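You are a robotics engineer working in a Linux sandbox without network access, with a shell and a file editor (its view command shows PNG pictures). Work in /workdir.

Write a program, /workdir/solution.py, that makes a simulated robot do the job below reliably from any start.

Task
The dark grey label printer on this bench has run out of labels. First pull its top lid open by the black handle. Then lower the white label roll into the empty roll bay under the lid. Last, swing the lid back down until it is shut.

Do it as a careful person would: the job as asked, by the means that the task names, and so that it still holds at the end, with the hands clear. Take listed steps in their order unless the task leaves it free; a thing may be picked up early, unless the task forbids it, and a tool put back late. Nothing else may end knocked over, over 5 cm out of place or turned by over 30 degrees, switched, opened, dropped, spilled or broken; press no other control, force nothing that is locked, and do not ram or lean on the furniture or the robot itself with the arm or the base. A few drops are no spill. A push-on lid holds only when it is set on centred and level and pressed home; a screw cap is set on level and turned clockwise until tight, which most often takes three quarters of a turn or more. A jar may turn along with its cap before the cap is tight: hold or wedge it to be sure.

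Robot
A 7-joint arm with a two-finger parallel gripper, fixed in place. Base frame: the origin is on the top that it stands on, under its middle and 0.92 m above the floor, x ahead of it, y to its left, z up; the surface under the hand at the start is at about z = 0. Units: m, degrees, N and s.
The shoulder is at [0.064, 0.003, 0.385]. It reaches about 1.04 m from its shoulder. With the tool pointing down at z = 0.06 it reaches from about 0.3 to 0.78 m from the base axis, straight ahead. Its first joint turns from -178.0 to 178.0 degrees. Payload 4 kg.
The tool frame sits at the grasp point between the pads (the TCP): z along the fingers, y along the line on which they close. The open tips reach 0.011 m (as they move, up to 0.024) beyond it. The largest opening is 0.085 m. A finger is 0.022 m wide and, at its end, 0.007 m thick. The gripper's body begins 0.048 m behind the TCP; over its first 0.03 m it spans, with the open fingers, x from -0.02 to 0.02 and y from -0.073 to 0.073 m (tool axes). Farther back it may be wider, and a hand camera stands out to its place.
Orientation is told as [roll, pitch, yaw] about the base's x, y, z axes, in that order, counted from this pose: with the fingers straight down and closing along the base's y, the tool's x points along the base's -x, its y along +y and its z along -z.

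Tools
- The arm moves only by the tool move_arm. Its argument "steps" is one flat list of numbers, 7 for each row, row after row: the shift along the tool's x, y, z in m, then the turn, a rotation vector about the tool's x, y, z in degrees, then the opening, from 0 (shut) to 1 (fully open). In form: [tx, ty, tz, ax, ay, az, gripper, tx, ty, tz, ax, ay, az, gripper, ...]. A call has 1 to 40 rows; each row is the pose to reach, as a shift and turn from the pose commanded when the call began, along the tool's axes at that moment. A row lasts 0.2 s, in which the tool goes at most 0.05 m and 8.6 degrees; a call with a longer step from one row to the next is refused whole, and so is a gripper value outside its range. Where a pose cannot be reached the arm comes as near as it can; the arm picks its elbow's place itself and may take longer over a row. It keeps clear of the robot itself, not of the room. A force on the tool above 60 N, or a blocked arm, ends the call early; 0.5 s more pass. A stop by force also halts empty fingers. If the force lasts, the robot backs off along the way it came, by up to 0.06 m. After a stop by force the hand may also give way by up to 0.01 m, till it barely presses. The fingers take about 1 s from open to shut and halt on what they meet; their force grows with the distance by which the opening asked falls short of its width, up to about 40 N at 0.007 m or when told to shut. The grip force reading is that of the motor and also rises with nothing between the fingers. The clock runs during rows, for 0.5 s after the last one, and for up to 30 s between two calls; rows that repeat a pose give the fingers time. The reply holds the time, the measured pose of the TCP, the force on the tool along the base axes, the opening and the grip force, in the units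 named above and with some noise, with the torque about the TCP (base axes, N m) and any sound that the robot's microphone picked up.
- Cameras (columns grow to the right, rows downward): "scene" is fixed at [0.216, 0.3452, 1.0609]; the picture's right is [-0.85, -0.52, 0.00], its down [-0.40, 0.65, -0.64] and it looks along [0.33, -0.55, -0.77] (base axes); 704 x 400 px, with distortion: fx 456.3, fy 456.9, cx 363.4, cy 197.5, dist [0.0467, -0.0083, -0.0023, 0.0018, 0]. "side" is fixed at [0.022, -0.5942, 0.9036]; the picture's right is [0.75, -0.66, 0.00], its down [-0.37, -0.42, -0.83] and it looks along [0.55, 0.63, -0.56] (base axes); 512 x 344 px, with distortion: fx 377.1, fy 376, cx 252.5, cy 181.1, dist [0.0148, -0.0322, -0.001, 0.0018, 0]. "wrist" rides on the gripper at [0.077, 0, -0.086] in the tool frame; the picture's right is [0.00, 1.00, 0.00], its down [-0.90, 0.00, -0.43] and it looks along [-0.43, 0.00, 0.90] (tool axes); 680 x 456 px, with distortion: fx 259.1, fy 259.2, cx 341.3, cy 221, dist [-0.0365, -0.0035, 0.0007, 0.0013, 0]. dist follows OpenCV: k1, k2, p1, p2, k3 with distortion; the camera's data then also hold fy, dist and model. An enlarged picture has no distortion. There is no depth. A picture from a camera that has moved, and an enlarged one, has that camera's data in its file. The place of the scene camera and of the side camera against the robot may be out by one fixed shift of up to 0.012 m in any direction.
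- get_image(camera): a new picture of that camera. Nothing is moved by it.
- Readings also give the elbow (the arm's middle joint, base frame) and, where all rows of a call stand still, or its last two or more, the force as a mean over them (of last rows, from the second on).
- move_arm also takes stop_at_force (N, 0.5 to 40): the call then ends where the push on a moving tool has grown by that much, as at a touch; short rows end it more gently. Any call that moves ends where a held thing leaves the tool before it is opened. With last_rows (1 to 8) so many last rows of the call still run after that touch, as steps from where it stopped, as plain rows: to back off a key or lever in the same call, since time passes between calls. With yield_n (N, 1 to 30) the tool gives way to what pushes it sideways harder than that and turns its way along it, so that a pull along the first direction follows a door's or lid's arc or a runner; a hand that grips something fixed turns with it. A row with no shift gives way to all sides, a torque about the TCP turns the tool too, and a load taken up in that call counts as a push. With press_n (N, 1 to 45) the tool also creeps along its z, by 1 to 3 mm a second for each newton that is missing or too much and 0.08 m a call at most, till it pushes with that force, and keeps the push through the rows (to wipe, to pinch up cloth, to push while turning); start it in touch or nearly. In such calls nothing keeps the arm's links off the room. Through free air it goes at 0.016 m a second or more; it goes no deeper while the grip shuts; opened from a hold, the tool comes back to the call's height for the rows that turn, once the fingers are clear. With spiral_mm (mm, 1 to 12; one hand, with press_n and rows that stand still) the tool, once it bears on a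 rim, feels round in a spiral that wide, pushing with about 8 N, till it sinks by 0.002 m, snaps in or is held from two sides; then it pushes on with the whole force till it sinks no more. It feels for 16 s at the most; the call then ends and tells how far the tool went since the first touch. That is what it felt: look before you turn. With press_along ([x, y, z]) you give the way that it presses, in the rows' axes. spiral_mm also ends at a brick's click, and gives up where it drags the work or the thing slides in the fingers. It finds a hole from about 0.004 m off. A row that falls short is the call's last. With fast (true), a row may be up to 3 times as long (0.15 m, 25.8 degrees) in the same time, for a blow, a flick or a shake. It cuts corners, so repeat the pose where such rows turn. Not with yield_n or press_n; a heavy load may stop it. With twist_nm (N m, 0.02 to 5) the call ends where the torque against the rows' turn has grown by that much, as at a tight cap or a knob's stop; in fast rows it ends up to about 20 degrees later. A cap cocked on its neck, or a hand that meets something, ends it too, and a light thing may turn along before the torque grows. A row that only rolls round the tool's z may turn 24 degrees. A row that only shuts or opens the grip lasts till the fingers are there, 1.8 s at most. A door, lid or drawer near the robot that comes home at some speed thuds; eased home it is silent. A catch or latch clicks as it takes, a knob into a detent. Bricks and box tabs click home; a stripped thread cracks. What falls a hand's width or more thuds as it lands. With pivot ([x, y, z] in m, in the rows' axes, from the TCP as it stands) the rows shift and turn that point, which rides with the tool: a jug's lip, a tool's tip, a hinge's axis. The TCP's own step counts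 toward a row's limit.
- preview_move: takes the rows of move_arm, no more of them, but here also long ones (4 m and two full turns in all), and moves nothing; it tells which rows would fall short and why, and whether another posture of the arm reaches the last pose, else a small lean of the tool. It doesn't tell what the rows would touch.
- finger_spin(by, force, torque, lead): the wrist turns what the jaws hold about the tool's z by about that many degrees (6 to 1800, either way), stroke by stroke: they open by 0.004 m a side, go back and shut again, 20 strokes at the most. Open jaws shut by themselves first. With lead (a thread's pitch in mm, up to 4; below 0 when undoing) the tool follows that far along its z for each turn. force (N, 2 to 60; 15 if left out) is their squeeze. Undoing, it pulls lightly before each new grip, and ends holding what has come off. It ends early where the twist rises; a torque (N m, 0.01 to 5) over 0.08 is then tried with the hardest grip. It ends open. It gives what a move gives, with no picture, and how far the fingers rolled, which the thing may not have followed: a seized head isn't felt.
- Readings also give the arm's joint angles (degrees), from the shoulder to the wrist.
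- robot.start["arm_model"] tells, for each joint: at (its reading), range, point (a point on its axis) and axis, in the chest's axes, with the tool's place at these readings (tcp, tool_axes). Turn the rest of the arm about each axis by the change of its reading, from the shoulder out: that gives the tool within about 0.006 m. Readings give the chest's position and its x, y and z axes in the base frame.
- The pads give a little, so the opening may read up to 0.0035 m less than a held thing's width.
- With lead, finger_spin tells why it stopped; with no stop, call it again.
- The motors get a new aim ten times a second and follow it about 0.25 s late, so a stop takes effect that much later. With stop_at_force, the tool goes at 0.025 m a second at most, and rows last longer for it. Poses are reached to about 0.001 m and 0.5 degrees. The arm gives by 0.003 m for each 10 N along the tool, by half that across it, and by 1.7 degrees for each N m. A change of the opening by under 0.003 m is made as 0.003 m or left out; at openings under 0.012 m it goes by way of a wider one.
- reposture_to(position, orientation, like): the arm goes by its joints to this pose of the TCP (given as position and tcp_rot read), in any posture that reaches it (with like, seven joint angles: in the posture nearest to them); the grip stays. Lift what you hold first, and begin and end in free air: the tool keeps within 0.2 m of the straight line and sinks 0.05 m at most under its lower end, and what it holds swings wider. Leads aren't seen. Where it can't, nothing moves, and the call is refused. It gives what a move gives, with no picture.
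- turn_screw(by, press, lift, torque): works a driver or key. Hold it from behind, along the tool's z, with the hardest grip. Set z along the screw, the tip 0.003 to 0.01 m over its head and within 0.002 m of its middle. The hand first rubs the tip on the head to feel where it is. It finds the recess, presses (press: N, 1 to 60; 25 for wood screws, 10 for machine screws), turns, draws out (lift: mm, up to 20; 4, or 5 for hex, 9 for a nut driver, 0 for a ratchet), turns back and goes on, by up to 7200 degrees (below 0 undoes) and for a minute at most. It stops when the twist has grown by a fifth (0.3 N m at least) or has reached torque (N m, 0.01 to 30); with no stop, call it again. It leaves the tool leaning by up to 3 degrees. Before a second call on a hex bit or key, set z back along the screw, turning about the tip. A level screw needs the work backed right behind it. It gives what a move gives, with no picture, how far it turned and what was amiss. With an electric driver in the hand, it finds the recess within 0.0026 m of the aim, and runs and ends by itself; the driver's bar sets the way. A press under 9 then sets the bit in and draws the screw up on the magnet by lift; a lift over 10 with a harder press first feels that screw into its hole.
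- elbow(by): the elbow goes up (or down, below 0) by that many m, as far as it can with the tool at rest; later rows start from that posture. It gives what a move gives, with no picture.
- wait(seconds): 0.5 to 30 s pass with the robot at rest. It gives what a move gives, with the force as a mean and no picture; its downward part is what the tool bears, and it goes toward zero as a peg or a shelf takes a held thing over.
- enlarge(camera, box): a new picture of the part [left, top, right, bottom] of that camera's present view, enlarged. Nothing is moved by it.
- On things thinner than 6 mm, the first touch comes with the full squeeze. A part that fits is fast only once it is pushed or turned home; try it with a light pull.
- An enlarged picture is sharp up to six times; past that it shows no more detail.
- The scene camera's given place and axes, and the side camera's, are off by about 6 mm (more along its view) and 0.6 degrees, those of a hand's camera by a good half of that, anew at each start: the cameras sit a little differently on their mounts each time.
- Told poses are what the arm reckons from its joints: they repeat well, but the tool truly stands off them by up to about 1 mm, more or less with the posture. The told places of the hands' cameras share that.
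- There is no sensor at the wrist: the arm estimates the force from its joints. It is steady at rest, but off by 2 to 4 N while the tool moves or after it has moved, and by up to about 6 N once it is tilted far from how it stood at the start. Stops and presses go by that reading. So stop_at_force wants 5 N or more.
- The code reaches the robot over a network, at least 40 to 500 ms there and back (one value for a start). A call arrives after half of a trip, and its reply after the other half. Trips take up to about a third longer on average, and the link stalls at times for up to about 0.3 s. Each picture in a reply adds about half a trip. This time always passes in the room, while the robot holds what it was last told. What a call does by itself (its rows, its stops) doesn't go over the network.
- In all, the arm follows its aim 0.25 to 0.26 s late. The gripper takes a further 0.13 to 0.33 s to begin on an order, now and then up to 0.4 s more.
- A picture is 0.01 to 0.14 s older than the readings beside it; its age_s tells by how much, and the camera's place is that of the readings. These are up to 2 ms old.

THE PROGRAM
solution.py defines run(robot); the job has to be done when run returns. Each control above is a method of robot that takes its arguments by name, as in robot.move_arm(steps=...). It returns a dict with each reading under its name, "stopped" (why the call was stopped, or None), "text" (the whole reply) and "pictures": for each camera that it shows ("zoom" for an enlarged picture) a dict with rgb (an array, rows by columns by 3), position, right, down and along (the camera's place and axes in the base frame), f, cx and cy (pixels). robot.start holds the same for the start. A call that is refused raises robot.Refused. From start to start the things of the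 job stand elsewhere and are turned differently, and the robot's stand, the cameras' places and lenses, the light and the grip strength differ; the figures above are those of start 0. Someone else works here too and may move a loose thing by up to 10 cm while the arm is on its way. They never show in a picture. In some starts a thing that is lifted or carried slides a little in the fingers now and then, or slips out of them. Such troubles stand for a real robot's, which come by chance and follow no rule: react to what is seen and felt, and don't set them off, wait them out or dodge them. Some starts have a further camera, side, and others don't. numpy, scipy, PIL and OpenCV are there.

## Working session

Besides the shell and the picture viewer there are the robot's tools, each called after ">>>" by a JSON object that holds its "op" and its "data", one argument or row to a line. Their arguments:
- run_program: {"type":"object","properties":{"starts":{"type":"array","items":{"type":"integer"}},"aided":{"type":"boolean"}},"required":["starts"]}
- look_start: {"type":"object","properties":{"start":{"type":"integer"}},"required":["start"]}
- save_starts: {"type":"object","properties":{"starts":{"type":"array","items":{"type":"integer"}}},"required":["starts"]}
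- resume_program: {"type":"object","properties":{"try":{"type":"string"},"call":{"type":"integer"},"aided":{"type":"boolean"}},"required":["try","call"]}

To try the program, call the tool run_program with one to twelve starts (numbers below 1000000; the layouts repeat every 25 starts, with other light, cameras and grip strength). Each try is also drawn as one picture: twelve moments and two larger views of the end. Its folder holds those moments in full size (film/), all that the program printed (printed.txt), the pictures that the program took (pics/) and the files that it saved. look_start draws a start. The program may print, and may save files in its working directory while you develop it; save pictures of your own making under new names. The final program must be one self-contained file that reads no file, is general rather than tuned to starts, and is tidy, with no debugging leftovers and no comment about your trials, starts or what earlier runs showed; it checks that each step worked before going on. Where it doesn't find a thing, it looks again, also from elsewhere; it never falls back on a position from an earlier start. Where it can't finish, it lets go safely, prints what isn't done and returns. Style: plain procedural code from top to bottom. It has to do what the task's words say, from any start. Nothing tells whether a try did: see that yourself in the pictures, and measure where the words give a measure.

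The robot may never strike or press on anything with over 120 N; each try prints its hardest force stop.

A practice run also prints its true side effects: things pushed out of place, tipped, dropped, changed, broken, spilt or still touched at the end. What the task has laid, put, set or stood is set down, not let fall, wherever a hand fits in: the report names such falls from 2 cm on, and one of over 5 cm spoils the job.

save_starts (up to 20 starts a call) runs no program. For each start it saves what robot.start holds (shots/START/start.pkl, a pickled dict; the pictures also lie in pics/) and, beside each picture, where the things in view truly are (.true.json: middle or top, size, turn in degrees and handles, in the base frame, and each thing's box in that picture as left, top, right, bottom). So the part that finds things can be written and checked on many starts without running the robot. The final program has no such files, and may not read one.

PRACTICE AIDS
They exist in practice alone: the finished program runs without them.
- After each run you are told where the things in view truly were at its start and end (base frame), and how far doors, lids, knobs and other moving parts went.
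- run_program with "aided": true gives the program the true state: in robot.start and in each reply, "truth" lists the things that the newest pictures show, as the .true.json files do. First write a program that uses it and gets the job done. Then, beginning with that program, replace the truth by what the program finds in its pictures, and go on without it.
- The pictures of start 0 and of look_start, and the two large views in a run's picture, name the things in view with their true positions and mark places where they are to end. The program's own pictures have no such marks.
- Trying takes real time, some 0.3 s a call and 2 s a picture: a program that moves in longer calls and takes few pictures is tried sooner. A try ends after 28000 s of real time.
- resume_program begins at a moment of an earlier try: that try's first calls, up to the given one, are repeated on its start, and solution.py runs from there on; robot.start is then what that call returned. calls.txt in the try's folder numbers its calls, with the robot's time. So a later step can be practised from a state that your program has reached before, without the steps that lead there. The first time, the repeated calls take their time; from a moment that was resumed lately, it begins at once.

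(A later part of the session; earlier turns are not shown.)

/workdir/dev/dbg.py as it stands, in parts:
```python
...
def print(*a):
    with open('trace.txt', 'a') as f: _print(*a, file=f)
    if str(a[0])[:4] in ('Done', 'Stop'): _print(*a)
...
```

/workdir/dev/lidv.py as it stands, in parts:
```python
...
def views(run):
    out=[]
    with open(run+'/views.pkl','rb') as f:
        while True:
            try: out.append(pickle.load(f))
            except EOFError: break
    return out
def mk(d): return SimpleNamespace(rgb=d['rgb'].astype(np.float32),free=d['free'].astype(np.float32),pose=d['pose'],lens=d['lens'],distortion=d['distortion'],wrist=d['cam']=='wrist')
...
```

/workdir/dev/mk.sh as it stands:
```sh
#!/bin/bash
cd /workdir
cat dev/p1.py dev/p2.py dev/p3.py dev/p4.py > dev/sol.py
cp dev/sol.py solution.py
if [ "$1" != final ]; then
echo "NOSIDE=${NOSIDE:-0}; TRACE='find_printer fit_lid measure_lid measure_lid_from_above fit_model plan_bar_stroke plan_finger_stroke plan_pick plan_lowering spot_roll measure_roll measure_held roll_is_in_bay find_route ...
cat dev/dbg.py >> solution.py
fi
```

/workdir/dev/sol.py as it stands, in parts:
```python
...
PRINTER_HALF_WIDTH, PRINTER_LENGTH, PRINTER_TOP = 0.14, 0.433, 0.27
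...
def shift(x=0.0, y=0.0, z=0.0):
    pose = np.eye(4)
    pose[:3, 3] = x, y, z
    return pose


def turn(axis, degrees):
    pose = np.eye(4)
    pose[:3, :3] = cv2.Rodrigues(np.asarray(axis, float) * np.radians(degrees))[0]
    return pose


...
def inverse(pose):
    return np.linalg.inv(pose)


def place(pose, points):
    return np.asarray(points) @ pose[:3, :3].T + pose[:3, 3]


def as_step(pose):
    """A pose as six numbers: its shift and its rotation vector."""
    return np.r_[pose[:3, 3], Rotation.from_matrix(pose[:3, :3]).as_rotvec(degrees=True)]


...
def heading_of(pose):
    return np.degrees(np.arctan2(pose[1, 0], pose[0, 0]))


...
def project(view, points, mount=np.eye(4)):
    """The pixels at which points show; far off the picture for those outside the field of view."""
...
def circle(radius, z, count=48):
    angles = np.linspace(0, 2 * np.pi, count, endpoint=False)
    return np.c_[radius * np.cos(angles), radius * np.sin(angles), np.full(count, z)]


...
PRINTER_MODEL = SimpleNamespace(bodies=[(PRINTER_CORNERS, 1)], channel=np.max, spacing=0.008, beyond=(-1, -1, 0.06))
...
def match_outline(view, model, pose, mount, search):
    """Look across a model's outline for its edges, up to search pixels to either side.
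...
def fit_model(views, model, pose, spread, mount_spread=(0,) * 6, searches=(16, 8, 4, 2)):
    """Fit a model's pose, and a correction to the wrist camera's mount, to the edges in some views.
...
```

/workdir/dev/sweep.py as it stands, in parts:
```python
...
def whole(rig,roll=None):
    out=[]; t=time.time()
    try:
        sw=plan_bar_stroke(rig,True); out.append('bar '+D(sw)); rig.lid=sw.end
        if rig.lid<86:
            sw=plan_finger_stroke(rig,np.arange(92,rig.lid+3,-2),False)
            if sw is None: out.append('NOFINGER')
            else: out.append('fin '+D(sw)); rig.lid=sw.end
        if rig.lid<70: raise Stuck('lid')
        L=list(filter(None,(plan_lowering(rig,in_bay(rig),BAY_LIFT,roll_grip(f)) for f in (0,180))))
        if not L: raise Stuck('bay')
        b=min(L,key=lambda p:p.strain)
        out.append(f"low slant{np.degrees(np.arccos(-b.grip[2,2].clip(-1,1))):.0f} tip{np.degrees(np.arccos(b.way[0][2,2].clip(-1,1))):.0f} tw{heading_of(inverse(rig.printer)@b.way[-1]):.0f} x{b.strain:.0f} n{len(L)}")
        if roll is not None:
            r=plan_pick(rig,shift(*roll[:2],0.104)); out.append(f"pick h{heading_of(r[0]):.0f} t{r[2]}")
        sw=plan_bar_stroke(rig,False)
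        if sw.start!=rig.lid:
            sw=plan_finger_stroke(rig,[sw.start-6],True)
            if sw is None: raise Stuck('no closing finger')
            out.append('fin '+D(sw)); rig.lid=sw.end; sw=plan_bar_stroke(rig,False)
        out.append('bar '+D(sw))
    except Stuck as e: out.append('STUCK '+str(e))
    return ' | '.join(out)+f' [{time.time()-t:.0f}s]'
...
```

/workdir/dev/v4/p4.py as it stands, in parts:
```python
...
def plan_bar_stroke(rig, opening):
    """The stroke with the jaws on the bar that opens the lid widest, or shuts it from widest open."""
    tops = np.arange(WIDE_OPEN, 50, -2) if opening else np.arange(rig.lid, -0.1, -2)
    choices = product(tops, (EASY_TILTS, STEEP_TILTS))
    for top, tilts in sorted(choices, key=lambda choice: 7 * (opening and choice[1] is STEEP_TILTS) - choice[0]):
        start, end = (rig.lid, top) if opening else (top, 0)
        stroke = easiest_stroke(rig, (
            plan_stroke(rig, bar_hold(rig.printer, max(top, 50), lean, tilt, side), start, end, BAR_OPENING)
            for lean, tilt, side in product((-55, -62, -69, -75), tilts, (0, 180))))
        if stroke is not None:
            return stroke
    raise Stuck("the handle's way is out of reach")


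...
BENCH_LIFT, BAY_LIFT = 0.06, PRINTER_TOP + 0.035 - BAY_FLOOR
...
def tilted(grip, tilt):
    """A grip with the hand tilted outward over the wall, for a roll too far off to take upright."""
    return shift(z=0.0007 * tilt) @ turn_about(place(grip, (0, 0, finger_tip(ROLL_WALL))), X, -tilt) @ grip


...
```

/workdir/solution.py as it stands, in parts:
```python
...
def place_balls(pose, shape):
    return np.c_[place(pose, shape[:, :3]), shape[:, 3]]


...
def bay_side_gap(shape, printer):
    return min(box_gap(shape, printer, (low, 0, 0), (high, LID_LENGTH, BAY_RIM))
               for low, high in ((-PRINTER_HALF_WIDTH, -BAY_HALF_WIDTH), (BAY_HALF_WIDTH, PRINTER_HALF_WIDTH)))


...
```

>>> {"op": "run_program", "data": {
  "starts": [0,1,3,5,14,6,16,22,39],
  "aided": true
}}

```text
start 0: the program ran to its end; ended at 188 s after 88 calls; force stops 0; side effects: none; picture: runs/035_start0/film.png
truly, at the start (base frame, m): invoice label printer lid middle [0.65, -0.08, 0.261], turned to -0.0 degrees (shut 0.0, open 100.0); label roll middle [0.423, -0.077, 0.052], turned 135.0 degrees
truly, at the end (base frame, m): invoice label printer lid middle [0.65, -0.08, 0.261], turned to -0.0 degrees (shut 0.0, open 100.0); label roll middle [0.65, -0.092, 0.142], turned 69.0 degrees
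truly, parts that move: invoice label printer lid turns from 0 (shut) to 100 (open) degrees: -0 at the start, -0 to 91.9 on the way, -0 at the end; invoice label printer print button slides from 0 (shut) to 4 (open) mm: -0 at the start, -0 to -0 on the way, -0 at the end; invoice label printer power switch turns from 0 (shut) to 90 (open) degrees: -0 at the start, -0 to -0 on the way, -0 at the end
Done: the roll stands in the bay and the lid is shut.

start 1: the program ran to its end; ended at 208 s after 89 calls; force stops 0; side effects: none; picture: runs/035_start1/film.png
truly, at the start (base frame, m): invoice label printer lid middle [0.516, 0.403, 0.261], turned to -0.0 degrees (shut 0.0, open 100.0); label roll middle [0.29, -0.13, 0.052], turned -123.0 degrees
truly, at the end (base frame, m): invoice label printer lid middle [0.516, 0.403, 0.261], turned to -0.0 degrees (shut 0.0, open 100.0); label roll middle [0.522, 0.396, 0.142], turned 34.0 degrees
truly, parts that move: invoice label printer lid turns from 0 (shut) to 100 (open) degrees: -0 at the start, -0 to 90.8 on the way, -0 at the end
Done: the roll stands in the bay and the lid is shut.

start 3: the program ran to its end; ended at 218 s after 100 calls; force stops 0; side effects: none; picture: runs/035_start3/film.png
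truly, at the start (base frame, m): invoice label printer lid middle [0.445, 0.304, 0.261], turned to -0.0 degrees (shut 0.0, open 100.0); label roll middle [0.685, 0.15, 0.052], turned -170.0 degrees
truly, at the end (base frame, m): invoice label printer lid middle [0.445, 0.304, 0.261], turned to -0.0 degrees (shut 0.0, open 100.0); label roll middle [0.454, 0.312, 0.142], turned -40.0 degrees
truly, parts that move: invoice label printer lid turns from 0 (shut) to 100 (open) degrees: -0 at the start, -0 to 91.2 on the way, -0 at the end
Done: the roll stands in the bay and the lid is shut.

start 5: the program ran to its end; ended at 201 s after 91 calls; force stops 0; side effects: none; picture: runs/035_start5/film.png
truly, at the start (base frame, m): invoice label printer lid middle [0.53, 0.1, 0.261], turned to -0.0 degrees (shut 0.0, open 100.0); label roll middle [0.571, -0.28, 0.052], turned 158.0 degrees
truly, at the end (base frame, m): invoice label printer lid middle [0.53, 0.1, 0.261], turned to -0.0 degrees (shut 0.0, open 100.0); label roll middle [0.541, 0.1, 0.142], turned 98.0 degrees
truly, parts that move: invoice label printer lid turns from 0 (shut) to 100 (open) degrees: -0 at the start, -0 to 90.6 on the way, -0 at the end; invoice label printer power switch turns from 0 (shut) to 90 (open) degrees: -0 at the start, -0 to -0 on the way, -0 at the end
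Done: the roll stands in the bay and the lid is shut.

start 14: the program ran to its end; ended at 195 s after 87 calls; force stops 0; side effects: none; picture: runs/035_start14/film.png
truly, at the start (base frame, m): invoice label printer lid middle [0.657, 0.474, 0.261], turned to -0.0 degrees (shut 0.0, open 100.0); label roll middle [0.395, 0.136, 0.052], turned -39.0 degrees
truly, at the end (base frame, m): invoice label printer lid middle [0.657, 0.474, 0.261], turned to -0.0 degrees (shut 0.0, open 100.0); label roll middle [0.662, 0.465, 0.142], turned -11.0 degrees
truly, parts that move: invoice label printer lid turns from 0 (shut) to 100 (open) degrees: -0 at the start, -0 to 91 on the way, -0 at the end; invoice label printer print button slides from 0 (shut) to 4 (open) mm: -0 at the start, -0 to -0 on the way, -0 at the end; invoice label printer power switch turns from 0 (shut) to 90 (open) degrees: -0 at the start, -0 to -0 on the way, -0 at the end
Done: the roll stands in the bay and the lid is shut.

start 6: the program ran to its end; ended at 261 s after 112 calls; force stops 0; side effects: none; picture: runs/035_start6/film.png
truly, at the start (base frame, m): invoice label printer lid middle [0.516, -0.233, 0.261], turned to -0.0 degrees (shut 0.0, open 100.0); label roll middle [0.008, -0.814, 0.052], turned -9.0 degrees
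truly, at the end (base frame, m): invoice label printer lid middle [0.516, -0.233, 0.261], turned to -0.0 degrees (shut 0.0, open 100.0); label roll middle [0.524, -0.241, 0.142], turned 77.0 degrees
truly, parts that move: invoice label printer lid turns from 0 (shut) to 100 (open) degrees: -0 at the start, -0 to 90.6 on the way, -0 at the end
Done: the roll stands in the bay and the lid is shut.

start 16: the program ran to its end; ended at 266 s after 107 calls; force stops 0; side effects: none; picture: runs/035_start16/film.png
truly, at the start (base frame, m): invoice label printer lid middle [0.445, 0.304, 0.261], turned to -0.0 degrees (shut 0.0, open 100.0); label roll middle [0.491, -0.137, 0.052], turned -161.0 degrees
truly, at the end (base frame, m): invoice label printer lid middle [0.445, 0.304, 0.261], turned to -0.0 degrees (shut 0.0, open 100.0); label roll middle [0.456, 0.314, 0.142], turned -21.0 degrees
truly, parts that move: invoice label printer lid turns from 0 (shut) to 100 (open) degrees: -0 at the start, -0 to 91.3 on the way, -0 at the end
Done: the roll stands in the bay and the lid is shut.

start 22: the program ran to its end; ended at 160 s after 70 calls; force stops 0; side effects: none; picture: runs/035_start22/film.png
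truly, at the start (base frame, m): invoice label printer lid middle [0.65, 0.12, 0.261], turned to -0.0 degrees (shut 0.0, open 100.0); label roll middle [0.399, 0.284, 0.052], turned -32.0 degrees
truly, at the end (base frame, m): invoice label printer lid middle [0.65, 0.12, 0.261], turned to -0.0 degrees (shut 0.0, open 100.0); label roll middle [0.651, 0.109, 0.142], turned -76.0 degrees
truly, parts that move: invoice label printer lid turns from 0 (shut) to 100 (open) degrees: -0 at the start, -0 to 92 on the way, -0 at the end
Done: the roll stands in the bay and the lid is shut.

start 39: the program ran to its end; ended at 202 s after 94 calls; force stops 0; side effects: none; picture: runs/035_start39/film.png
truly, at the start (base frame, m): invoice label printer lid middle [0.657, 0.474, 0.261], turned to -0.0 degrees (shut 0.0, open 100.0); label roll middle [0.395, 0.136, 0.052], turned -39.0 degrees
truly, at the end (base frame, m): invoice label printer lid middle [0.657, 0.474, 0.261], turned to -0.0 degrees (shut 0.0, open 100.0); label roll middle [0.665, 0.465, 0.142], turned -10.0 degrees
truly, parts that move: invoice label printer lid turns from 0 (shut) to 100 (open) degrees: -0 at the start, -0 to 91 on the way, -0 at the end; invoice label printer print button slides from 0 (shut) to 4 (open) mm: -0 at the start, -0 to -0 on the way, -0 at the end; invoice label printer power switch turns from 0 (shut) to 90 (open) degrees: -0 at the start, -0 to -0 on the way, -0 at the end
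Done: the roll stands in the bay and the lid is shut.
```

```bash
cd /workdir; python3 dev/sum.py 'runs/035*' | cut -c1-330; cat dev/pfit.py; cat dev/lidv.py | head -30
```

```text
035_start0 | P err -0.4,-0.3,0.1,0.20° | lid 91.8:91.8(0.79) | measure_held=False | lid -0.0:0.0(0.92,hi) | grip -15 -14 -14 -14 -14 -14 -15 -14 -14 -14 | sh .00 .87 .37 .00 .85 .93 .93 .82
035_start1 | P err -0.8,1.7,1.2,-0.18° | lid 90.7:91.3(0.89) | measure_held=False | lid -0.0:0.0(0.89,hi) | grip -13 -13 -13 -13 -13 -13 -8 -8 -9 -9 -9 -8 | sh .96 .87 .15 .96 .84 .80 .87 .84
035_start3 | P err -1.4,0.1,-0.3,0.30° | lid 69.8:70.0(0.70) | lid 91.2:91.3(0.93) | measure_held=False | lid 64.4:64.4(0.90) | find_route=None | lid -0.0:0.2(0.55,hi) | grip -15 -15 -14 -14 -11 -10 -11 -11 -11 -11 | sh .00 .87 .34 .00 .88 .94 .90 .77
035_start5 | P err -1.3,1.1,-0.0,0.23° | lid 69.8:70.5(0.67) | lid 90.6:90.6(0.91) | measure_roll=None | lid 63.9:64.0(0.83) | lid -0.0:0.2(0.71,hi) | grip -14 -14 -13 -14 -8 -8 -9 -8 | sh .00 .05 .00 .97 .95 .95 .76
035_start6 | P err -0.3,2.5,-0.5,0.57° | find_route=None | lid 69.5:69.8(0.70) | lid 90.6:90.9(0.64) | drawn | measure_held=False | lid 64.1:64.4(0.80) | lid -0.0:0.0(0.69,hi) | grip -5 -3 -14 -14 -14 -13 -14 -14 -14 -14 -14 -14 | sh .00 .98 .00 .98 .46 .00 .95 .92 .91 .79
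035_start14 | P err 0.1,0.9,0.1,-0.03° | lid 91.0:91.2(0.73) | measure_held=False | lid -0.0:0.0(0.76,hi) | grip -14 -14 -14 -13 -14 -14 -17/7° -19/15° -18/15° -19/14° -16/6° | sh .00 .91 .11 .00 .93 .89 .89 .97
035_start16 | P err 0.3,0.1,0.5,-0.24° | lid 69.9:70.1(0.56) | lid 91.3:91.6(0.74) | measure_held=False | roll_is_in_bay=False | lid 63.1:62.9(0.87) | find_route=None | lid -0.0:0.2(0.94,hi) | grip -14 -14 -14 -14 -14 -13 -14 -14 -14 -14 | sh .97 .89 .96 .13 .00 .17 .00 .95 .94 .91 .82
035_start22 | P err 0.0,-0.3,-0.0,0.02° | lid 91.8:91.9(0.86) | lid -0.0:0.0(0.92,hi) | grip -14 -14 -14 -14 -14 -15 -14 | sh .00 .73 .91 .93 .95 .82
035_start39 | P err 1.3,1.1,0.3,0.05° | lid 91.0:90.9(0.82) | measure_held=False | roll_is_in_bay=False | lid -0.0:0.0(0.83,hi) | grip -14 -8/2° -8/2° -15 -15 -14 -14 -16/7° -13/14° -13/13° -9/6° | sh .00 .96 .92 .17 .00 .00 .00 .93 .92 .94 .00
import sys; sys.path.insert(0,'dev')
from lidv import *
import ast,os
def load():
    if os.path.exists('/tmp/pviews.pkl'): return pickle.load(open('/tmp/pviews.pkl','rb'))
    S=[]
    for run in sorted(glob.glob('runs/01[3-7]*')+glob.glob('runs/02[2-9]*')):
        if not os.path.exists(run+'/views.pkl'): continue
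        L=open(run+'/trace.txt').read().split('\n')
        t=[ast.literal_eval(l[5:]) for l in L if l.startswith('TRUE') and 'pivot' in l]
        if not t: continue
        t=t[0]; true=shift(*t['pivot'][:2])@turn(Z,45*round(np.degrees(np.arctan2(t['axis'][1],t['axis'][0]))/45))
        V=views(run); fin=V[-1]['printer']
        C=[d for d in V if d['cam']=='wrist' and not np.allclose(d['printer'],fin)][-4:]
        S.append((run[5:],true,fin,C))
    pickle.dump(S,open('/tmp/pviews.pkl','wb')); return S
if __name__=='__main__':
    S=load(); R=[]
    for run,true,fin,C in sorted(S,key=lambda s:int(s[0].split('start')[1])%25):
        e=1000*place(inverse(true)@fin,(0,0.128,0)) -(0,128,0); R.append(e)
        print(run,int(run.split('start')[1])%25,'%5.1f %5.1f %5.1f'%tuple(e),'%5.2f'%heading_of(inverse(true)@fin),'lean',[int(np.degrees(np.arccos(-d['tool'][2,2].clip(-1,1)))) for d in C])
    print(np.mean(R,0),np.std(R,0))
import sys,pickle,glob,re; sys.path.insert(0,'dev')
from ov import *
def views(run):
    out=[]
    with open(run+'/views.pkl','rb') as f:
        while True:
            try: out.append(pickle.load(f))
            except EOFError: break
    return out
def mk(d): return SimpleNamespace(rgb=d['rgb'].astype(np.float32),free=d['free'].astype(np.float32),pose=d['pose'],lens=d['lens'],distortion=d['distortion'],wrist=d['cam']=='wrist')
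def lid_views(pat):
    for run in sorted(glob.glob(pat)):
        L=open(run+'/trace.txt').read().split('\n')
        V=views(run)
        # lid views: those followed by fit_lid in the trace
        ns=set(); last=0
        for l in L:
            m=re.match(r'(\d+) ',l)
            if m: last=int(m.group(1))
            if l.startswith('# fit_lid'): ns.add(last)
        for n in sorted(ns):
            c=[d for d in V if d['n']>=n and d['cam']=='wrist']
            if c: yield run,c[0]
if __name__=='__main__':
    S=list(lid_views('runs/01[34]*')); pickle.dump(S,open('/tmp/lidviews.pkl','wb')); print(len(S))
    ims=[]
    for run,d in S:
        v=mk(d); rig=SimpleNamespace(printer=d['printer']); t=d['truth']['lid']
        s,a=fit_lid(rig,v,t)
        print(run,d['n'],t,round(d['lid'],1),round(s,2),round(a,1))
```

```bash
cd /workdir; cat dev/ov.py; cat > dev/p13.py <<'E'
import sys; sys.path.insert(0,'dev')
from lidv import *
from PIL import Image
run='runs/034_start13'; V=views(run); fin=V[-1]['printer']
C=[d for d in V if d['cam']=='wrist' and not np.allclose(d['printer'],fin)][-4:]
true=shift(0.7,-0.07)
close=[mk(d) for d in C]
pr,mount,share=fit_model(close,PRINTER_MODEL,C[0]['printer'] if abs(heading_of(inverse(true)@C[0]['printer']))<90 else C[0]['printer']@shift(y=PRINTER_LENGTH)@turn(Z,180),(0.02,0.02,0.001,0,0,5),(0.003,)*3+(0.25,)*3,(30,16,8,4,2))
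print(as_step(inverse(true)@pr).round(4),as_step(mount).round(4),share)
pr2,m2,s2=fit_model(close,PRINTER_MODEL,true,(0.02,0.02,0.001,0,0,5),(0.003,)*3+(0.25,)*3,(4,2))
print(as_step(inverse(true)@pr2).round(4),as_step(m2).round(4),s2)
ims=[]
for v in close:
    im=cv2.resize((255*(v.rgb/255)**0.6).astype(np.uint8),None,fx=2,fy=2,interpolation=cv2.INTER_CUBIC)
    pts,ac,ed,con=match_outline(v,PRINTER_MODEL,pr,mount,3)
    for p,c in ((project(v,place(true,pts),m2),(0,255,0)),(project(v,place(pr,pts),mount),(255,0,0))):
        for x,y in p: cv2.circle(im,(int(round(2*x+.5)),int(round(2*y+.5))),1,c,-1)
    ims.append(im[50:750,300:1100])
Image.fromarray(np.vstack([np.hstack(ims[:2]),np.hstack(ims[2:])])).save('pics/p13.png')
E
python3 dev/p13.py
```

```text
import sys,json; sys.path.insert(0,'dev')
from t2 import *
from PIL import Image
np.set_printoptions(precision=4,suppress=True,linewidth=160)
def lview(png,mount=np.eye(4)):
    j=json.load(open(png[:-4]+'.json'))
    pic=dict(j); pic['rgb']=np.array(Image.open(png).convert('RGB'))
    pose=shift(*pic['position']); pose[:3,:3]=Rotation.from_matrix(np.c_[pic['right'],pic['down'],pic['along']]).as_matrix()
    lens=np.array([[pic['f'],0,pic['cx']],[0,pic.get('fy',pic['f']),pic['cy']],[0,0,1]])
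    v=SimpleNamespace(rgb=np.asarray(pic['rgb'],np.float32),pose=pose@mount,lens=lens,wrist=True,distortion=np.array(pic.get('dist',np.zeros(5)),float))
    hid=np.zeros(v.rgb.shape[:2],np.float32); hid[int(0.72*len(hid)):]=1; v.free=1-hid
    return v
def draw(v,model,pose,mount=np.eye(4),search=4,sc=2,gamma=0.6):
    im=(255*(v.rgb/255)**gamma).astype(np.uint8); im=cv2.resize(im,None,fx=sc,fy=sc,interpolation=cv2.INTER_CUBIC)
    pts,ac,ed,c=match_outline(v,model,pose,mount,search)
    px=project(v,place(pose,pts),mount)
    for p,e,k in zip(px,ed,c):
        cv2.circle(im,tuple(((p+0.5)*sc).astype(int)),1,(0,255,0),-1)
        cv2.circle(im,tuple(((e+0.5)*sc).astype(int)),1,(255,0,0) if k>8 else (0,0,255),-1)
    return im
def grid(ims,cols,out):
    while len(ims)%cols: ims.append(np.zeros_like(ims[0]))
    Image.fromarray(np.vstack([np.hstack(ims[i:i+cols]) for i in range(0,len(ims),cols)])).save(out)
[0.0053 0.0026 0.0005 0.     0.     0.4923] [ 0.0007 -0.0029  0.0035  0.0687  0.0501  0.0214] 0.8882575757575758
[0.0053 0.0026 0.0005 0.     0.     0.4934] [ 0.0007 -0.0029  0.0035  0.0706  0.0493  0.0212] 0.884469696969697
```

View /workdir/pics/p13.png

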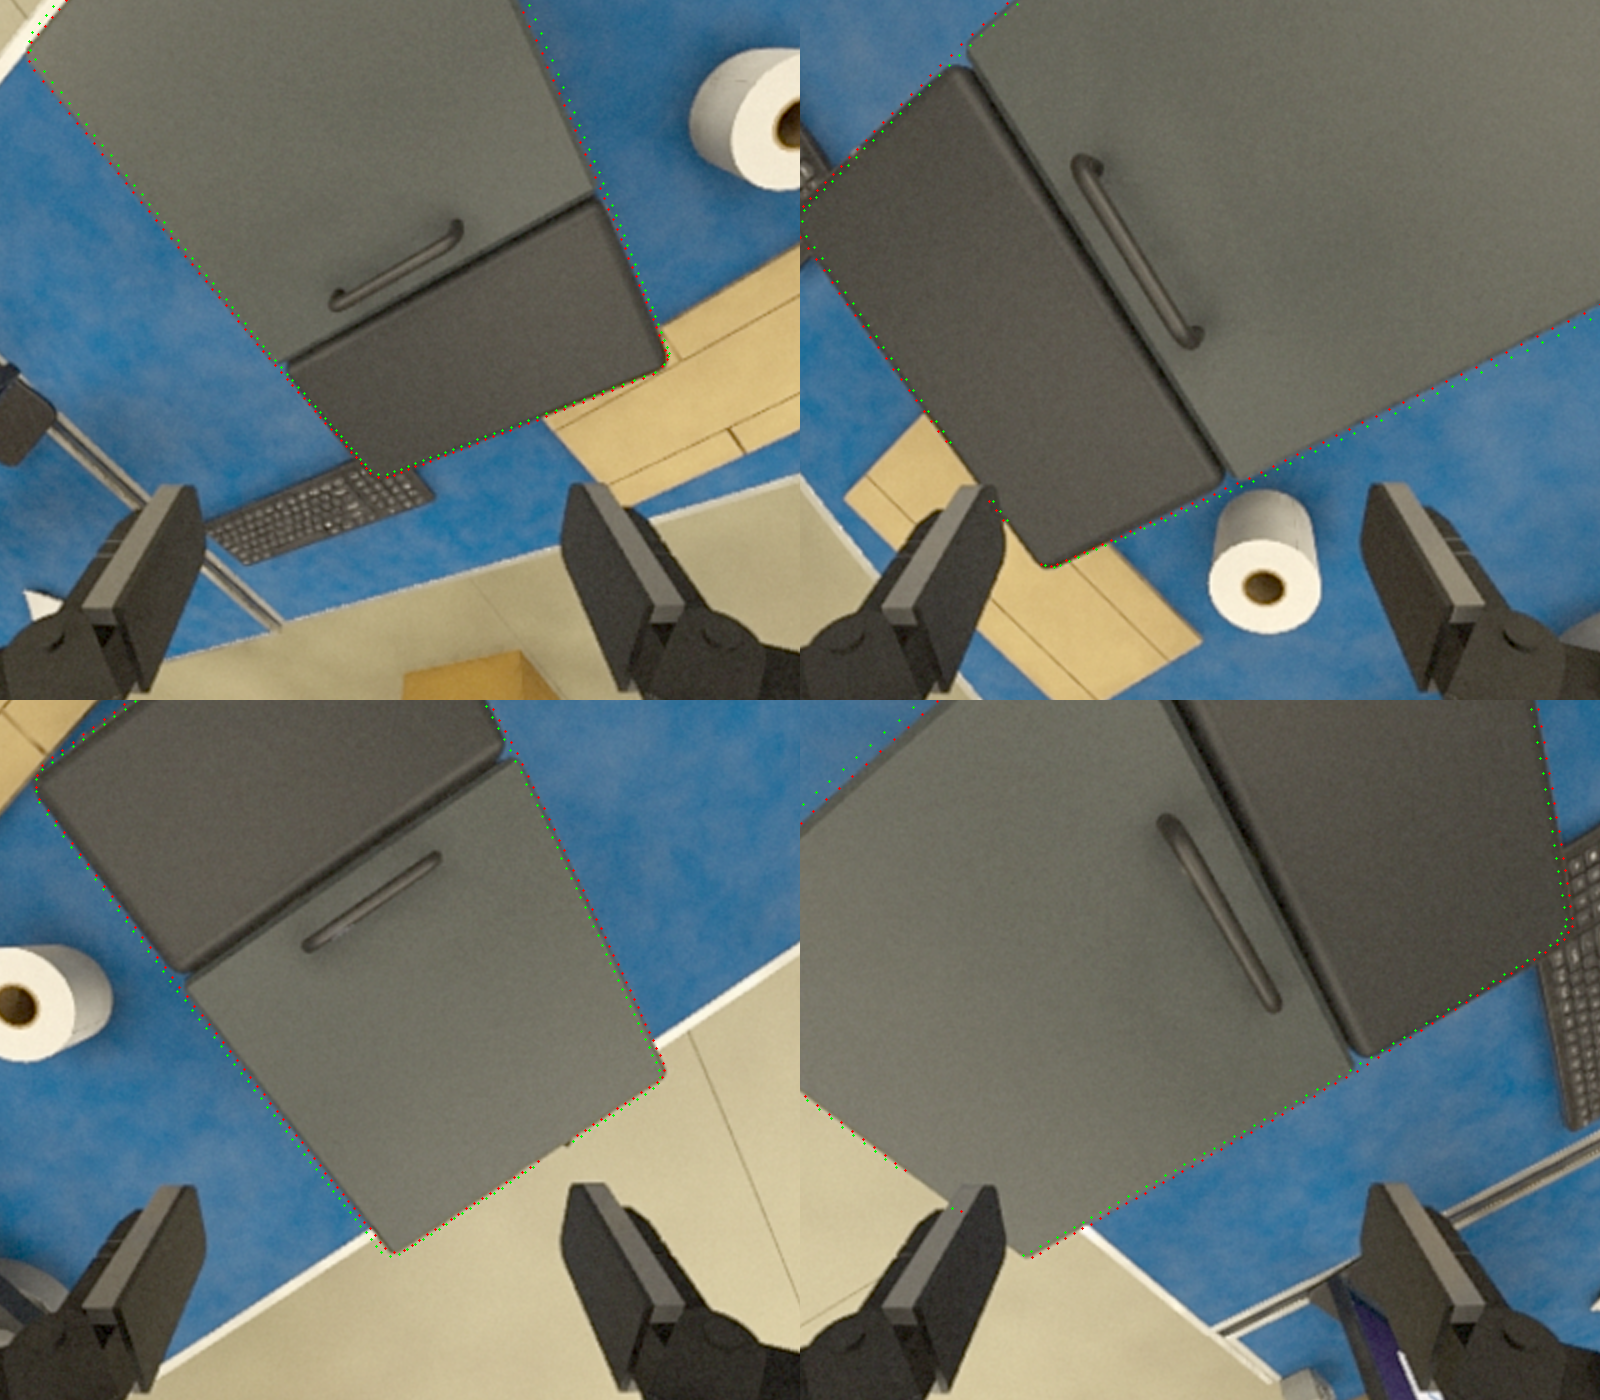

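```bash
cd /workdir; dev/mk.sh final; awk 'length>120{print FILENAME": "FNR": "length}' solution.py; python3 -m pyflakes solution.py 2>&1 | head; python3 - <<'E'
import ast,collections
src=open('solution.py').read(); t=ast.parse(src)
loads=collections.Counter(n.id for n in ast.walk(t) if isinstance(n,ast.Name) and isinstance(n.ctx,ast.Load))
for n in t.body:
    names=[n.name] if isinstance(n,(ast.FunctionDef,ast.ClassDef)) else [x.id for g in n.targets for x in ast.walk(g) if isinstance(x,ast.Name)] if isinstance(n,ast.Assign) else [a.asname or a.name for a in n.names] if isinstance(n,(ast.Import,ast.ImportFrom)) else []
    for k in names:
        if not loads[k]: print('unused',k)
    if isinstance(n,ast.FunctionDef):
        L={x.id for x in ast.walk(n) if isinstance(x,ast.Name) and isinstance(x.ctx,ast.Load)}
        S={x.id for x in ast.walk(n) if isinstance(x,ast.Name) and isinstance(x.ctx,ast.Store)}|{a.arg for a in n.args.args}
        if S-L-{'_'}: print(n.name,'unused locals',S-L)
        top={m.name for m in t.body if isinstance(m,ast.FunctionDef)}
        if S&top: print(n.name,'shadows',S&top)
E
grep -n "#" solution.py; wc -l solution.py; sed -n '/^GRIP_DEPTH/,/^def spot_roll/p;/^def way_down/,/^def reach_roll/p;/^def leave_roll/,$p' solution.py
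```

```text
solution.py: 940: 121
python3.13: No module named pyflakes
plan_lowering shadows {'strain'}
unused run
21:HANDLE = (0.0, 0.25, 0.03)              # middle of the bar, from the hinge
25:ROLL_WALL, WALL_MIDDLE = 0.039, 0.0355  # as the jaws hold it, with one finger in the core
33:# ---------------------------------------------------------------- poses
51:DOWN = turn(Y, 180)                     # the tool with its fingers straight down
92:# ---------------------------------------------------------------- the arm and its room
216:# ---------------------------------------------------------------- pictures
342:# A model has convex bodies, each with the sign of the step in brightness out of its outline (0: either).
343:# Only the outline beyond the given coordinates counts.
423:# ---------------------------------------------------------------- planning
515:# ---------------------------------------------------------------- moving
627:# ---------------------------------------------------------------- the printer
629:LID_TOLERANCE = 2.5                     # by how much the lid's angle as seen may be off
692:# ---------------------------------------------------------------- the lid
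693:#
694:# The jaws take the handle's bar and pull the lid up as far as the arm can hold on. Where that is short
695:# of upright, one finger is hooked in behind the bar and takes it the rest of the way.
696:# A hold is a function that gives the tool's pose for a lid angle.
857:# ---------------------------------------------------------------- the roll
860:LIFTING_REACH = 0.69                    # of the TCP from the shoulder; stretched farther, the arm can't lift the roll
1075:# ---------------------------------------------------------------- the job
1091 solution.py
GRIP_DEPTH, ROLL_OPENING = 0.036, 0.053
LIFTING_REACH = 0.69                    # of the TCP from the shoulder; stretched farther, the arm can't lift the roll
BENCH_LIFT, BAY_LIFT = 0.06, PRINTER_TOP + 0.035 - BAY_FLOOR


def roll_grip(finger):
    """The tool's pose in the roll's frame: one finger in the core, the other outside toward +y."""
    return shift(0, WALL_MIDDLE, finger_tip(ROLL_WALL) - GRIP_DEPTH) @ turn(Z, finger) @ DOWN


def tilted(grip, tilt):
    """A grip with the hand tilted outward over the wall, for a roll too far off to take upright."""
    return shift(z=0.0007 * tilt) @ turn_about(place(grip, (0, 0, finger_tip(ROLL_WALL))), X, -tilt) @ grip


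def in_bay(rig):
    """The pose of the roll when it stands in the bay."""
    return rig.printer @ shift(0, BAY_MIDDLE, BAY_FLOOR + ROLL_HEIGHT)


def overreach(rig, pose):
    """How much too far out the tool would be for lifting the roll."""
    return max(np.linalg.norm(pose[:2, 3] - rig.arm.points[1, :2]) - LIFTING_REACH, 0.0)


def spot_roll(view, near=(0, 0), within=1.1):
def way_down(rig, spot, lift, tip):
    """Poses of the roll from this high over a spot down to it. Tipping it toward the robot saves reach; less of
    that is needed as it sinks. Its foot is kept over the spot at first, and in the end the part that is gripped."""
    axis, way = tipping_axis(rig.arm, spot[:3, 3]), []
    for share in (1, 0.95, 0.85, 0.65, 0.45, 0.25, 0.12, 0):
        pivot = place(spot, (0, 0, -np.interp(share, (0, 0.75), (GRIP_DEPTH, ROLL_HEIGHT))))
        way.append(shift(z=share * lift) @ turn_about(pivot, axis, max(tip - 8 * (1 - share), 0)) @ spot)
    return way


def plan_lowering(rig, spot, lift, grip):
    """How to lower the roll to a spot in this grip, turned and tipped as little as may be; None if the arm can't."""
    hand, plans = hand_shape(ROLL_OPENING), []
    for twist, tip in product((0, 15, -15), (0, 4, 8, 11, 13, 15, 17)):
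        way = way_down(rig, spot @ turn(Z, twist), lift, tip)
        best = easiest_start(rig, [(rig.lid, pose @ grip) for pose in way], hand, 0.008)
        if best is not None:
            squeeze = max(0.003 - bay_side_gap(place_balls(way[-1] @ grip, hand), rig.printer), 0)
            strain = best[0] + 3 * tip + tip ** 2 / 4 + 0.7 * abs(twist) + 10000 * squeeze
            plans.append(SimpleNamespace(way=way, grip=grip, joints=best[1], strain=strain))
    return min(plans, key=lambda plan: plan.strain, default=None)


def plan_pick(rig, roll):
    """The turned roll frame, the grip, its tilt and the posture with which to take the roll."""
    hand = hand_shape(ROLL_OPENING)
    lowerings = list(filter(None, (plan_lowering(rig, in_bay(rig), BAY_LIFT, roll_grip(side)) for side in (0, 180))))
    if not lowerings:
        raise Stuck("the bay is out of reach")
    for tilt in (0, 6, 12, 18, 25, 32):
        options = []
        for heading, lowering in product(range(0, 360, 15), lowerings):
            turned = roll @ turn(Z, heading)
            way = [(rig.lid, shift(z=height) @ turned @ tilted(lowering.grip, tilt)) for height in (BENCH_LIFT, 0.03, 0)]
            gap = min(room_gap(rig, place_balls(pose, hand), rig.lid) for _, pose in way)
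            if gap > 0.006 and (plan := easiest_start(rig, way, hand, 0.008)) is not None:
                cost = (plan[0] + lowering.strain + 0.05 * abs(plan[1][6]) - 2000 * min(gap, 0.04)
                        + 5000 * overreach(rig, turned @ lowering.grip))
                options.append((cost, turned, lowering.grip, tilt, plan[1]))
        if options:
            return min(options, key=lambda option: option[0])[1:]
    raise Stuck("the roll is out of reach")


def reach_roll(rig):
def leave_roll(rig):
    """Let go of the roll and draw the fingers up out of it."""
    set_jaws(rig, ROLL_OPENING)
    rig.held = None
    move(rig, [shift(z=BENCH_LIFT) @ rig.aim], speed=0.05)


def pick_roll(rig):
    """Take the roll by its wall and lift it a little. Tells whether it is held."""
    set_jaws(rig, ROLL_OPENING)
    if (hold := reach_roll(rig)) is None:
        return False
    grip, tilt = hold
    grasp = rig.roll @ tilted(grip, tilt)
    if move(rig, [shift(z=GRIP_DEPTH + 0.01) @ grasp]) and move(rig, [grasp], stop_at_force=8):
        set_jaws(rig, 0)
    if holds_roll(rig) and overreach(rig, rig.roll @ grip) > 0:
        draw_in(rig, grip)
    elif holds_roll(rig):
        rig.held = inverse(grip)
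        move(rig, [shift(z=BENCH_LIFT) @ grasp], speed=0.06)
        if measure_held(rig):
            return True
    leave_roll(rig)
    return False


def set_down(rig, spot, lift):
    """Carry the roll to this high over a spot, lower it till it stands there and let go.
    Where it meets something on the way down, it is lifted again."""
    plan = plan_lowering(rig, spot, lift, inverse(rig.held))
    arrived = plan is not None and travel(rig, plan.way[0] @ plan.grip, plan.joints)
    if not measure_held(rig) or not arrived:
        return
    way = [pose @ inverse(rig.held) for pose in plan.way]
    move(rig, way[1:3], speed=0.05)
    move(rig, way[3:-1] + [shift(z=-0.008) @ way[-1]], stop_at_force=10)
    if not holds_roll(rig) or rig.aim[2, 3] < way[-1][2, 3] + 0.015:
        set_jaws(rig, ROLL_OPENING)
        rig.held = None
    move(rig, [pose for pose in way[::-1] if pose[2, 3] > rig.aim[2, 3]], speed=0.06)


def shows_roll_at(view, spot):
    if view is None:
        return False
    roll, _, share = fit_model([view], ROLL_MODEL, spot, (0.005, 0.01, 0.01, 0, 0, 0))
    return share > 0.5 and np.linalg.norm(roll[:3, 3] - spot[:3, 3]) < 0.02


def roll_is_in_bay(rig):
    """Look into the bay from where the hand is, and again from above if the roll doesn't show."""
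    spot, headings = in_bay(rig), nearest_first(rig, heading_of(rig.printer) + np.array([0, 180]))
    return shows_roll_at(look(rig), spot) or shows_roll_at(look_at(rig, spot[:3, 3], 0.4, headings), spot)


def let_go(rig):
    """Stand a held roll back where it was taken or, failing that, on what lies below it."""
    if rig.held is not None:
        set_down(rig, rig.roll, BENCH_LIFT)
    if rig.held is not None:
        move(rig, [shift(z=-rig.aim[2, 3]) @ rig.aim], stop_at_force=10)
        leave_roll(rig)


def load_roll(rig):
    """Lower the roll into the bay. Where it doesn't go in, try a little to either side, then with a fresh grip."""
    for _ in range(6):
        if not pick_roll(rig):
            continue
        for aside in (0, 0.004, -0.004):
            if rig.held is not None:
                set_down(rig, in_bay(rig) @ shift(x=aside), BAY_LIFT)
        if rig.held is None and roll_is_in_bay(rig):
            return
        let_go(rig)
    raise Stuck("the roll did not get into the bay")


# ---------------------------------------------------------------- the job

def run(robot):
    start = robot.start
    rig = SimpleNamespace(robot=robot, now=start, aim=tool_pose(start), width=FULL_OPENING, arm=read_arm(start),
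                          fixed_cameras=[name for name in start["pictures"] if name != "wrist"],
                          mount=np.eye(4), printer=None, lid=0.0, roll=None, held=None)
    steps = [("find the printer", find_printer), ("open the lid", open_lid),
             ("put the roll in the bay", load_roll), ("shut the lid", shut_lid)]
    for index, (_, step) in enumerate(steps):
        try:
            step(rig)
        except (Stuck, robot.Refused) as reason:
            print(f"Stopped: {reason}. Not done: {', '.join(name for name, _ in steps[index:])}.")
            let_go(rig)
            return
    print("Done: the roll stands in the bay and the lid is shut.")
```

```bash
cd /workdir; python3 - <<'E'
def sub(f,old,new):
    s=open(f).read(); assert s.count(old)==1,(f,old,s.count(old)); open(f,'w').write(s.replace(old,new))
p4='dev/p4.py'
sub(p4,'''            squeeze = max(0.003 - bay_side_gap(place_balls(way[-1] @ grip, hand), rig.printer), 0)
            strain = best[0] + 3 * tip + tip ** 2 / 4 + 0.7 * abs(twist) + 10000 * squeeze
            plans.append(SimpleNamespace(way=way, grip=grip, joints=best[1], strain=strain))
    return min(plans, key=lambda plan: plan.strain, default=None)
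''','''            tightness = max(0.003 - bay_side_gap(place_balls(way[-1] @ grip, hand), rig.printer), 0)
            cost = best[0] + 3 * tip + tip ** 2 / 4 + 0.7 * abs(twist) + 10000 * tightness
            plans.append(SimpleNamespace(way=way, grip=grip, joints=best[1], cost=cost))
    return min(plans, key=lambda plan: plan.cost, default=None)
''')
sub(p4,'''            way = [(rig.lid, shift(z=height) @ turned @ tilted(lowering.grip, tilt)) for height in (BENCH_LIFT, 0.03, 0)]
''','''            grasp = turned @ tilted(lowering.grip, tilt)
            way = [(rig.lid, shift(z=height) @ grasp) for height in (BENCH_LIFT, 0.03, 0)]
''')
sub(p4,"plan[0] + lowering.strain +","plan[0] + lowering.cost +")
sub(p4,'''    """The stroke with the jaws on the bar that opens the lid widest, or shuts it from widest open."""''','''    """The stroke with the jaws on the bar that opens the lid widest, or shuts it from widest open.
    For opening, a steep tilt of the hand has to gain more than a few degrees."""''')
s=open('dev/sweep.py').read().replace("key=lambda p:p.strain","key=lambda p:p.cost").replace("x{b.strain:.0f}","x{b.cost:.0f}"); open('dev/sweep.py','w').write(s)
E
dev/mk.sh final; awk 'length>120' solution.py; OMP_NUM_THREADS=1 python3 dev/sweep.py 14 6; grep -nE "truth|open\(|pickle|print\(" solution.py; cp solution.py dev/final_036.py; md5sum solution.py
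```

```text
14 bar 0>92 l-62 t-45 s180 x29 | low slant0 tip15 tw15 x112 n2 | pick h30 t0 | bar 92>0 l-62 t-45 s180 x26 [2s]
6 bar 0>70 l-75 t-15 s0 x47 | fin 70>92 l-13 t0 s0 x36 | low slant0 tip0 tw-0 x0 n2 | pick h0 t12 | fin 92>66 l-13 t0 s0 x7 | bar 66>0 l-69 t-15 s0 x32 [5s]
1090:            print(f"Stopped: {reason}. Not done: {', '.join(name for name, _ in steps[index:])}.")
1093:    print("Done: the roll stands in the bay and the lid is shut.")
ee0f7bce876fb7249582cc64e74beb46  solution.py
```

>>> {"op": "run_program", "data": {
  "starts": [300,301,302,303,304,305,306,307,308,309,310,311],
  "aided": false
}}

```text
start 300: the program ran to its end; ended at 158 s after 68 calls; force stops 0; side effects: none; picture: runs/036_start300/film.png
truly, at the start (base frame, m): invoice label printer lid middle [0.65, -0.08, 0.261], turned to -0.0 degrees (shut 0.0, open 100.0); label roll middle [0.423, -0.077, 0.052], turned 135.0 degrees
truly, at the end (base frame, m): invoice label printer lid middle [0.65, -0.08, 0.261], turned to -0.0 degrees (shut 0.0, open 100.0); label roll middle [0.651, -0.091, 0.142], turned 75.0 degrees
truly, parts that move: invoice label printer lid turns from 0 (shut) to 100 (open) degrees: -0 at the start, -0 to 91.4 on the way, -0 at the end; invoice label printer print button slides from 0 (shut) to 4 (open) mm: -0 at the start, -0 to -0 on the way, -0 at the end; invoice label printer power switch turns from 0 (shut) to 90 (open) degrees: -0 at the start, -0 to -0 on the way, -0 at the end
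Done: the roll stands in the bay and the lid is shut.

start 301: the program ran to its end; ended at 171 s after 70 calls; force stops 0; side effects: none; picture: runs/036_start301/film.png
truly, at the start (base frame, m): invoice label printer lid middle [0.516, 0.403, 0.261], turned to -0.0 degrees (shut 0.0, open 100.0); label roll middle [0.29, -0.13, 0.052], turned -123.0 degrees
truly, at the end (base frame, m): invoice label printer lid middle [0.516, 0.403, 0.261], turned to -0.0 degrees (shut 0.0, open 100.0); label roll middle [0.526, 0.396, 0.142], turned 27.0 degrees
truly, parts that move: invoice label printer lid turns from 0 (shut) to 100 (open) degrees: -0 at the start, -0 to 91.4 on the way, -0 at the end
Done: the roll stands in the bay and the lid is shut.

start 302: the program ran to its end; ended at 172 s after 66 calls; force stops 0; side effects: none; picture: runs/036_start302/film.png
truly, at the start (base frame, m): invoice label printer lid middle [0.587, 0.191, 0.261], turned to -0.0 degrees (shut 0.0, open 100.0); label roll middle [0.324, 0.058, 0.052], turned -71.0 degrees
truly, at the end (base frame, m): invoice label printer lid middle [0.587, 0.191, 0.261], turned to -0.0 degrees (shut 0.0, open 100.0); label roll middle [0.594, 0.183, 0.142], turned 49.0 degrees
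truly, parts that move: invoice label printer lid turns from 0 (shut) to 100 (open) degrees: -0 at the start, -0 to 87.4 on the way, -0 at the end
Done: the roll stands in the bay and the lid is shut.

start 303: the program ran to its end; ended at 193 s after 85 calls; force stops 0; side effects: none; picture: runs/036_start303/film.png
truly, at the start (base frame, m): invoice label printer lid middle [0.445, 0.304, 0.261], turned to -0.0 degrees (shut 0.0, open 100.0); label roll middle [0.685, 0.15, 0.052], turned -170.0 degrees
truly, at the end (base frame, m): invoice label printer lid middle [0.445, 0.304, 0.261], turned to -0.0 degrees (shut 0.0, open 100.0); label roll middle [0.453, 0.313, 0.142], turned 129.0 degrees
truly, parts that move: invoice label printer lid turns from 0 (shut) to 100 (open) degrees: -0 at the start, -0 to 90.9 on the way, -0 at the end; invoice label printer print button slides from 0 (shut) to 4 (open) mm: -0 at the start, -0 to -0 on the way, -0 at the end; invoice label printer power switch turns from 0 (shut) to 90 (open) degrees: -0 at the start, -0 to -0 on the way, -0 at the end
Done: the roll stands in the bay and the lid is shut.

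start 304: the program ran to its end; ended at 180 s after 65 calls; force stops 0; side effects: none; picture: runs/036_start304/film.png
truly, at the start (base frame, m): invoice label printer lid middle [0.658, 0.191, 0.261], turned to -0.0 degrees (shut 0.0, open 100.0); label roll middle [0.515, -0.106, 0.052], turned 125.0 degrees
truly, at the end (base frame, m): invoice label printer lid middle [0.658, 0.191, 0.261], turned to -0.0 degrees (shut 0.0, open 100.0); label roll middle [0.664, 0.182, 0.142], turned -173.0 degrees
truly, parts that move: invoice label printer lid turns from 0 (shut) to 100 (open) degrees: -0 at the start, -0 to 86.9 on the way, -0 at the end
Done: the roll stands in the bay and the lid is shut.

start 305: the program ran to its end; ended at 193 s after 82 calls; force stops 0; side effects: none; picture: runs/036_start305/film.png
truly, at the start (base frame, m): invoice label printer lid middle [0.53, 0.1, 0.261], turned to -0.0 degrees (shut 0.0, open 100.0); label roll middle [0.571, -0.28, 0.052], turned 158.0 degrees
truly, at the end (base frame, m): invoice label printer lid middle [0.53, 0.1, 0.261], turned to -0.0 degrees (shut 0.0, open 100.0); label roll middle [0.543, 0.099, 0.142], turned 97.0 degrees
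truly, parts that move: invoice label printer lid turns from 0 (shut) to 100 (open) degrees: -0 at the start, -0 to 91 on the way, -0 at the end; invoice label printer print button slides from 0 (shut) to 4 (open) mm: -0 at the start, -0 to -0 on the way, -0 at the end; invoice label printer power switch turns from 0 (shut) to 90 (open) degrees: -0 at the start, -0 to -0 on the way, -0 at the end
Done: the roll stands in the bay and the lid is shut.

start 306: the program ran to its end; ended at 214 s after 99 calls; force stops 0; side effects: none; picture: runs/036_start306/film.png
truly, at the start (base frame, m): invoice label printer lid middle [0.516, -0.233, 0.261], turned to -0.0 degrees (shut 0.0, open 100.0); label roll middle [0.008, -0.814, 0.052], turned -9.0 degrees
truly, at the end (base frame, m): invoice label printer lid middle [0.516, -0.233, 0.261], turned to -0.0 degrees (shut 0.0, open 100.0); label roll middle [0.524, -0.242, 0.142], turned 82.0 degrees
truly, parts that move: invoice label printer lid turns from 0 (shut) to 100 (open) degrees: -0 at the start, -0 to 91.1 on the way, -0 at the end
Done: the roll stands in the bay and the lid is shut.

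start 307: the program ran to its end; ended at 188 s after 82 calls; force stops 0; side effects: none; picture: runs/036_start307/film.png
truly, at the start (base frame, m): invoice label printer lid middle [0.445, 0.304, 0.261], turned to -0.0 degrees (shut 0.0, open 100.0); label roll middle [0.59, 0.016, 0.052], turned 172.0 degrees
truly, at the end (base frame, m): invoice label printer lid middle [0.445, 0.304, 0.261], turned to -0.0 degrees (shut 0.0, open 100.0); label roll middle [0.453, 0.311, 0.142], turned 127.0 degrees
truly, parts that move: invoice label printer lid turns from 0 (shut) to 100 (open) degrees: -0 at the start, -0 to 91 on the way, -0 at the end; invoice label printer power switch turns from 0 (shut) to 90 (open) degrees: -0 at the start, -0 to -0 on the way, -0 at the end
Done: the roll stands in the bay and the lid is shut.

start 308: the program ran to its end; ended at 177 s after 69 calls; force stops 0; side effects: none; picture: runs/036_start308/film.png
truly, at the start (base frame, m): invoice label printer lid middle [0.545, -0.375, 0.261], turned to -0.0 degrees (shut 0.0, open 100.0); label roll middle [0.382, 0.069, 0.052], turned 30.0 degrees
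truly, at the end (base frame, m): invoice label printer lid middle [0.545, -0.375, 0.261], turned to -0.0 degrees (shut 0.0, open 100.0); label roll middle [0.536, -0.383, 0.142], turned 16.0 degrees
truly, parts that move: invoice label printer lid turns from 0 (shut) to 100 (open) degrees: -0 at the start, -0 to 91.5 on the way, -0 at the end; invoice label printer print button slides from 0 (shut) to 4 (open) mm: -0 at the start, -0 to -0 on the way, -0 at the end; invoice label printer power switch turns from 0 (shut) to 90 (open) degrees: -0 at the start, -0 to -0 on the way, -0 at the end
Done: the roll stands in the bay and the lid is shut.

start 309: the program ran to its end; ended at 189 s after 84 calls; force stops 0; side effects: none; picture: runs/036_start309/film.png
truly, at the start (base frame, m): invoice label printer lid middle [0.445, 0.304, 0.261], turned to -0.0 degrees (shut 0.0, open 100.0); label roll middle [0.745, -0.05, 0.052], turned -175.0 degrees
truly, at the end (base frame, m): invoice label printer lid middle [0.445, 0.304, 0.261], turned to -0.0 degrees (shut 0.0, open 100.0); label roll middle [0.454, 0.312, 0.142], turned -40.0 degrees
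truly, parts that move: invoice label printer lid turns from 0 (shut) to 100 (open) degrees: -0 at the start, -0 to 91.3 on the way, -0 at the end; invoice label printer power switch turns from 0 (shut) to 90 (open) degrees: -0 at the start, -0 to -0 on the way, -0 at the end
Done: the roll stands in the bay and the lid is shut.

start 310: the program ran to its end; ended at 202 s after 83 calls; force stops 0; side effects: none; picture: runs/036_start310/film.png
truly, at the start (base frame, m): invoice label printer lid middle [0.445, 0.304, 0.261], turned to -0.0 degrees (shut 0.0, open 100.0); label roll middle [0.581, -0.197, 0.052], turned -83.0 degrees
truly, at the end (base frame, m): invoice label printer lid middle [0.445, 0.304, 0.261], turned to -0.0 degrees (shut 0.0, open 100.0); label roll middle [0.453, 0.312, 0.142], turned 67.0 degrees
truly, parts that move: invoice label printer lid turns from 0 (shut) to 100 (open) degrees: -0 at the start, -0 to 91.2 on the way, -0 at the end; invoice label printer power switch turns from 0 (shut) to 90 (open) degrees: -0 at the start, -0 to -0 on the way, -0 at the end
Done: the roll stands in the bay and the lid is shut.

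start 311: the program ran to its end; ended at 258 s after 103 calls; force stops 0; side effects: none; picture: runs/036_start311/film.png
truly, at the start (base frame, m): invoice label printer lid middle [0.304, 0.516, 0.261], turned to -0.0 degrees (shut 0.0, open 100.0); label roll middle [0.837, -0.06, 0.052], turned -60.0 degrees
truly, at the end (base frame, m): invoice label printer lid middle [0.304, 0.516, 0.261], turned to -0.0 degrees (shut 0.0, open 100.0); label roll middle [0.311, 0.523, 0.142], turned -61.0 degrees
truly, parts that move: invoice label printer lid turns from 0 (shut) to 100 (open) degrees: -0 at the start, -0 to 90.6 on the way, -0 at the end
Done: the roll stands in the bay and the lid is shut.
```

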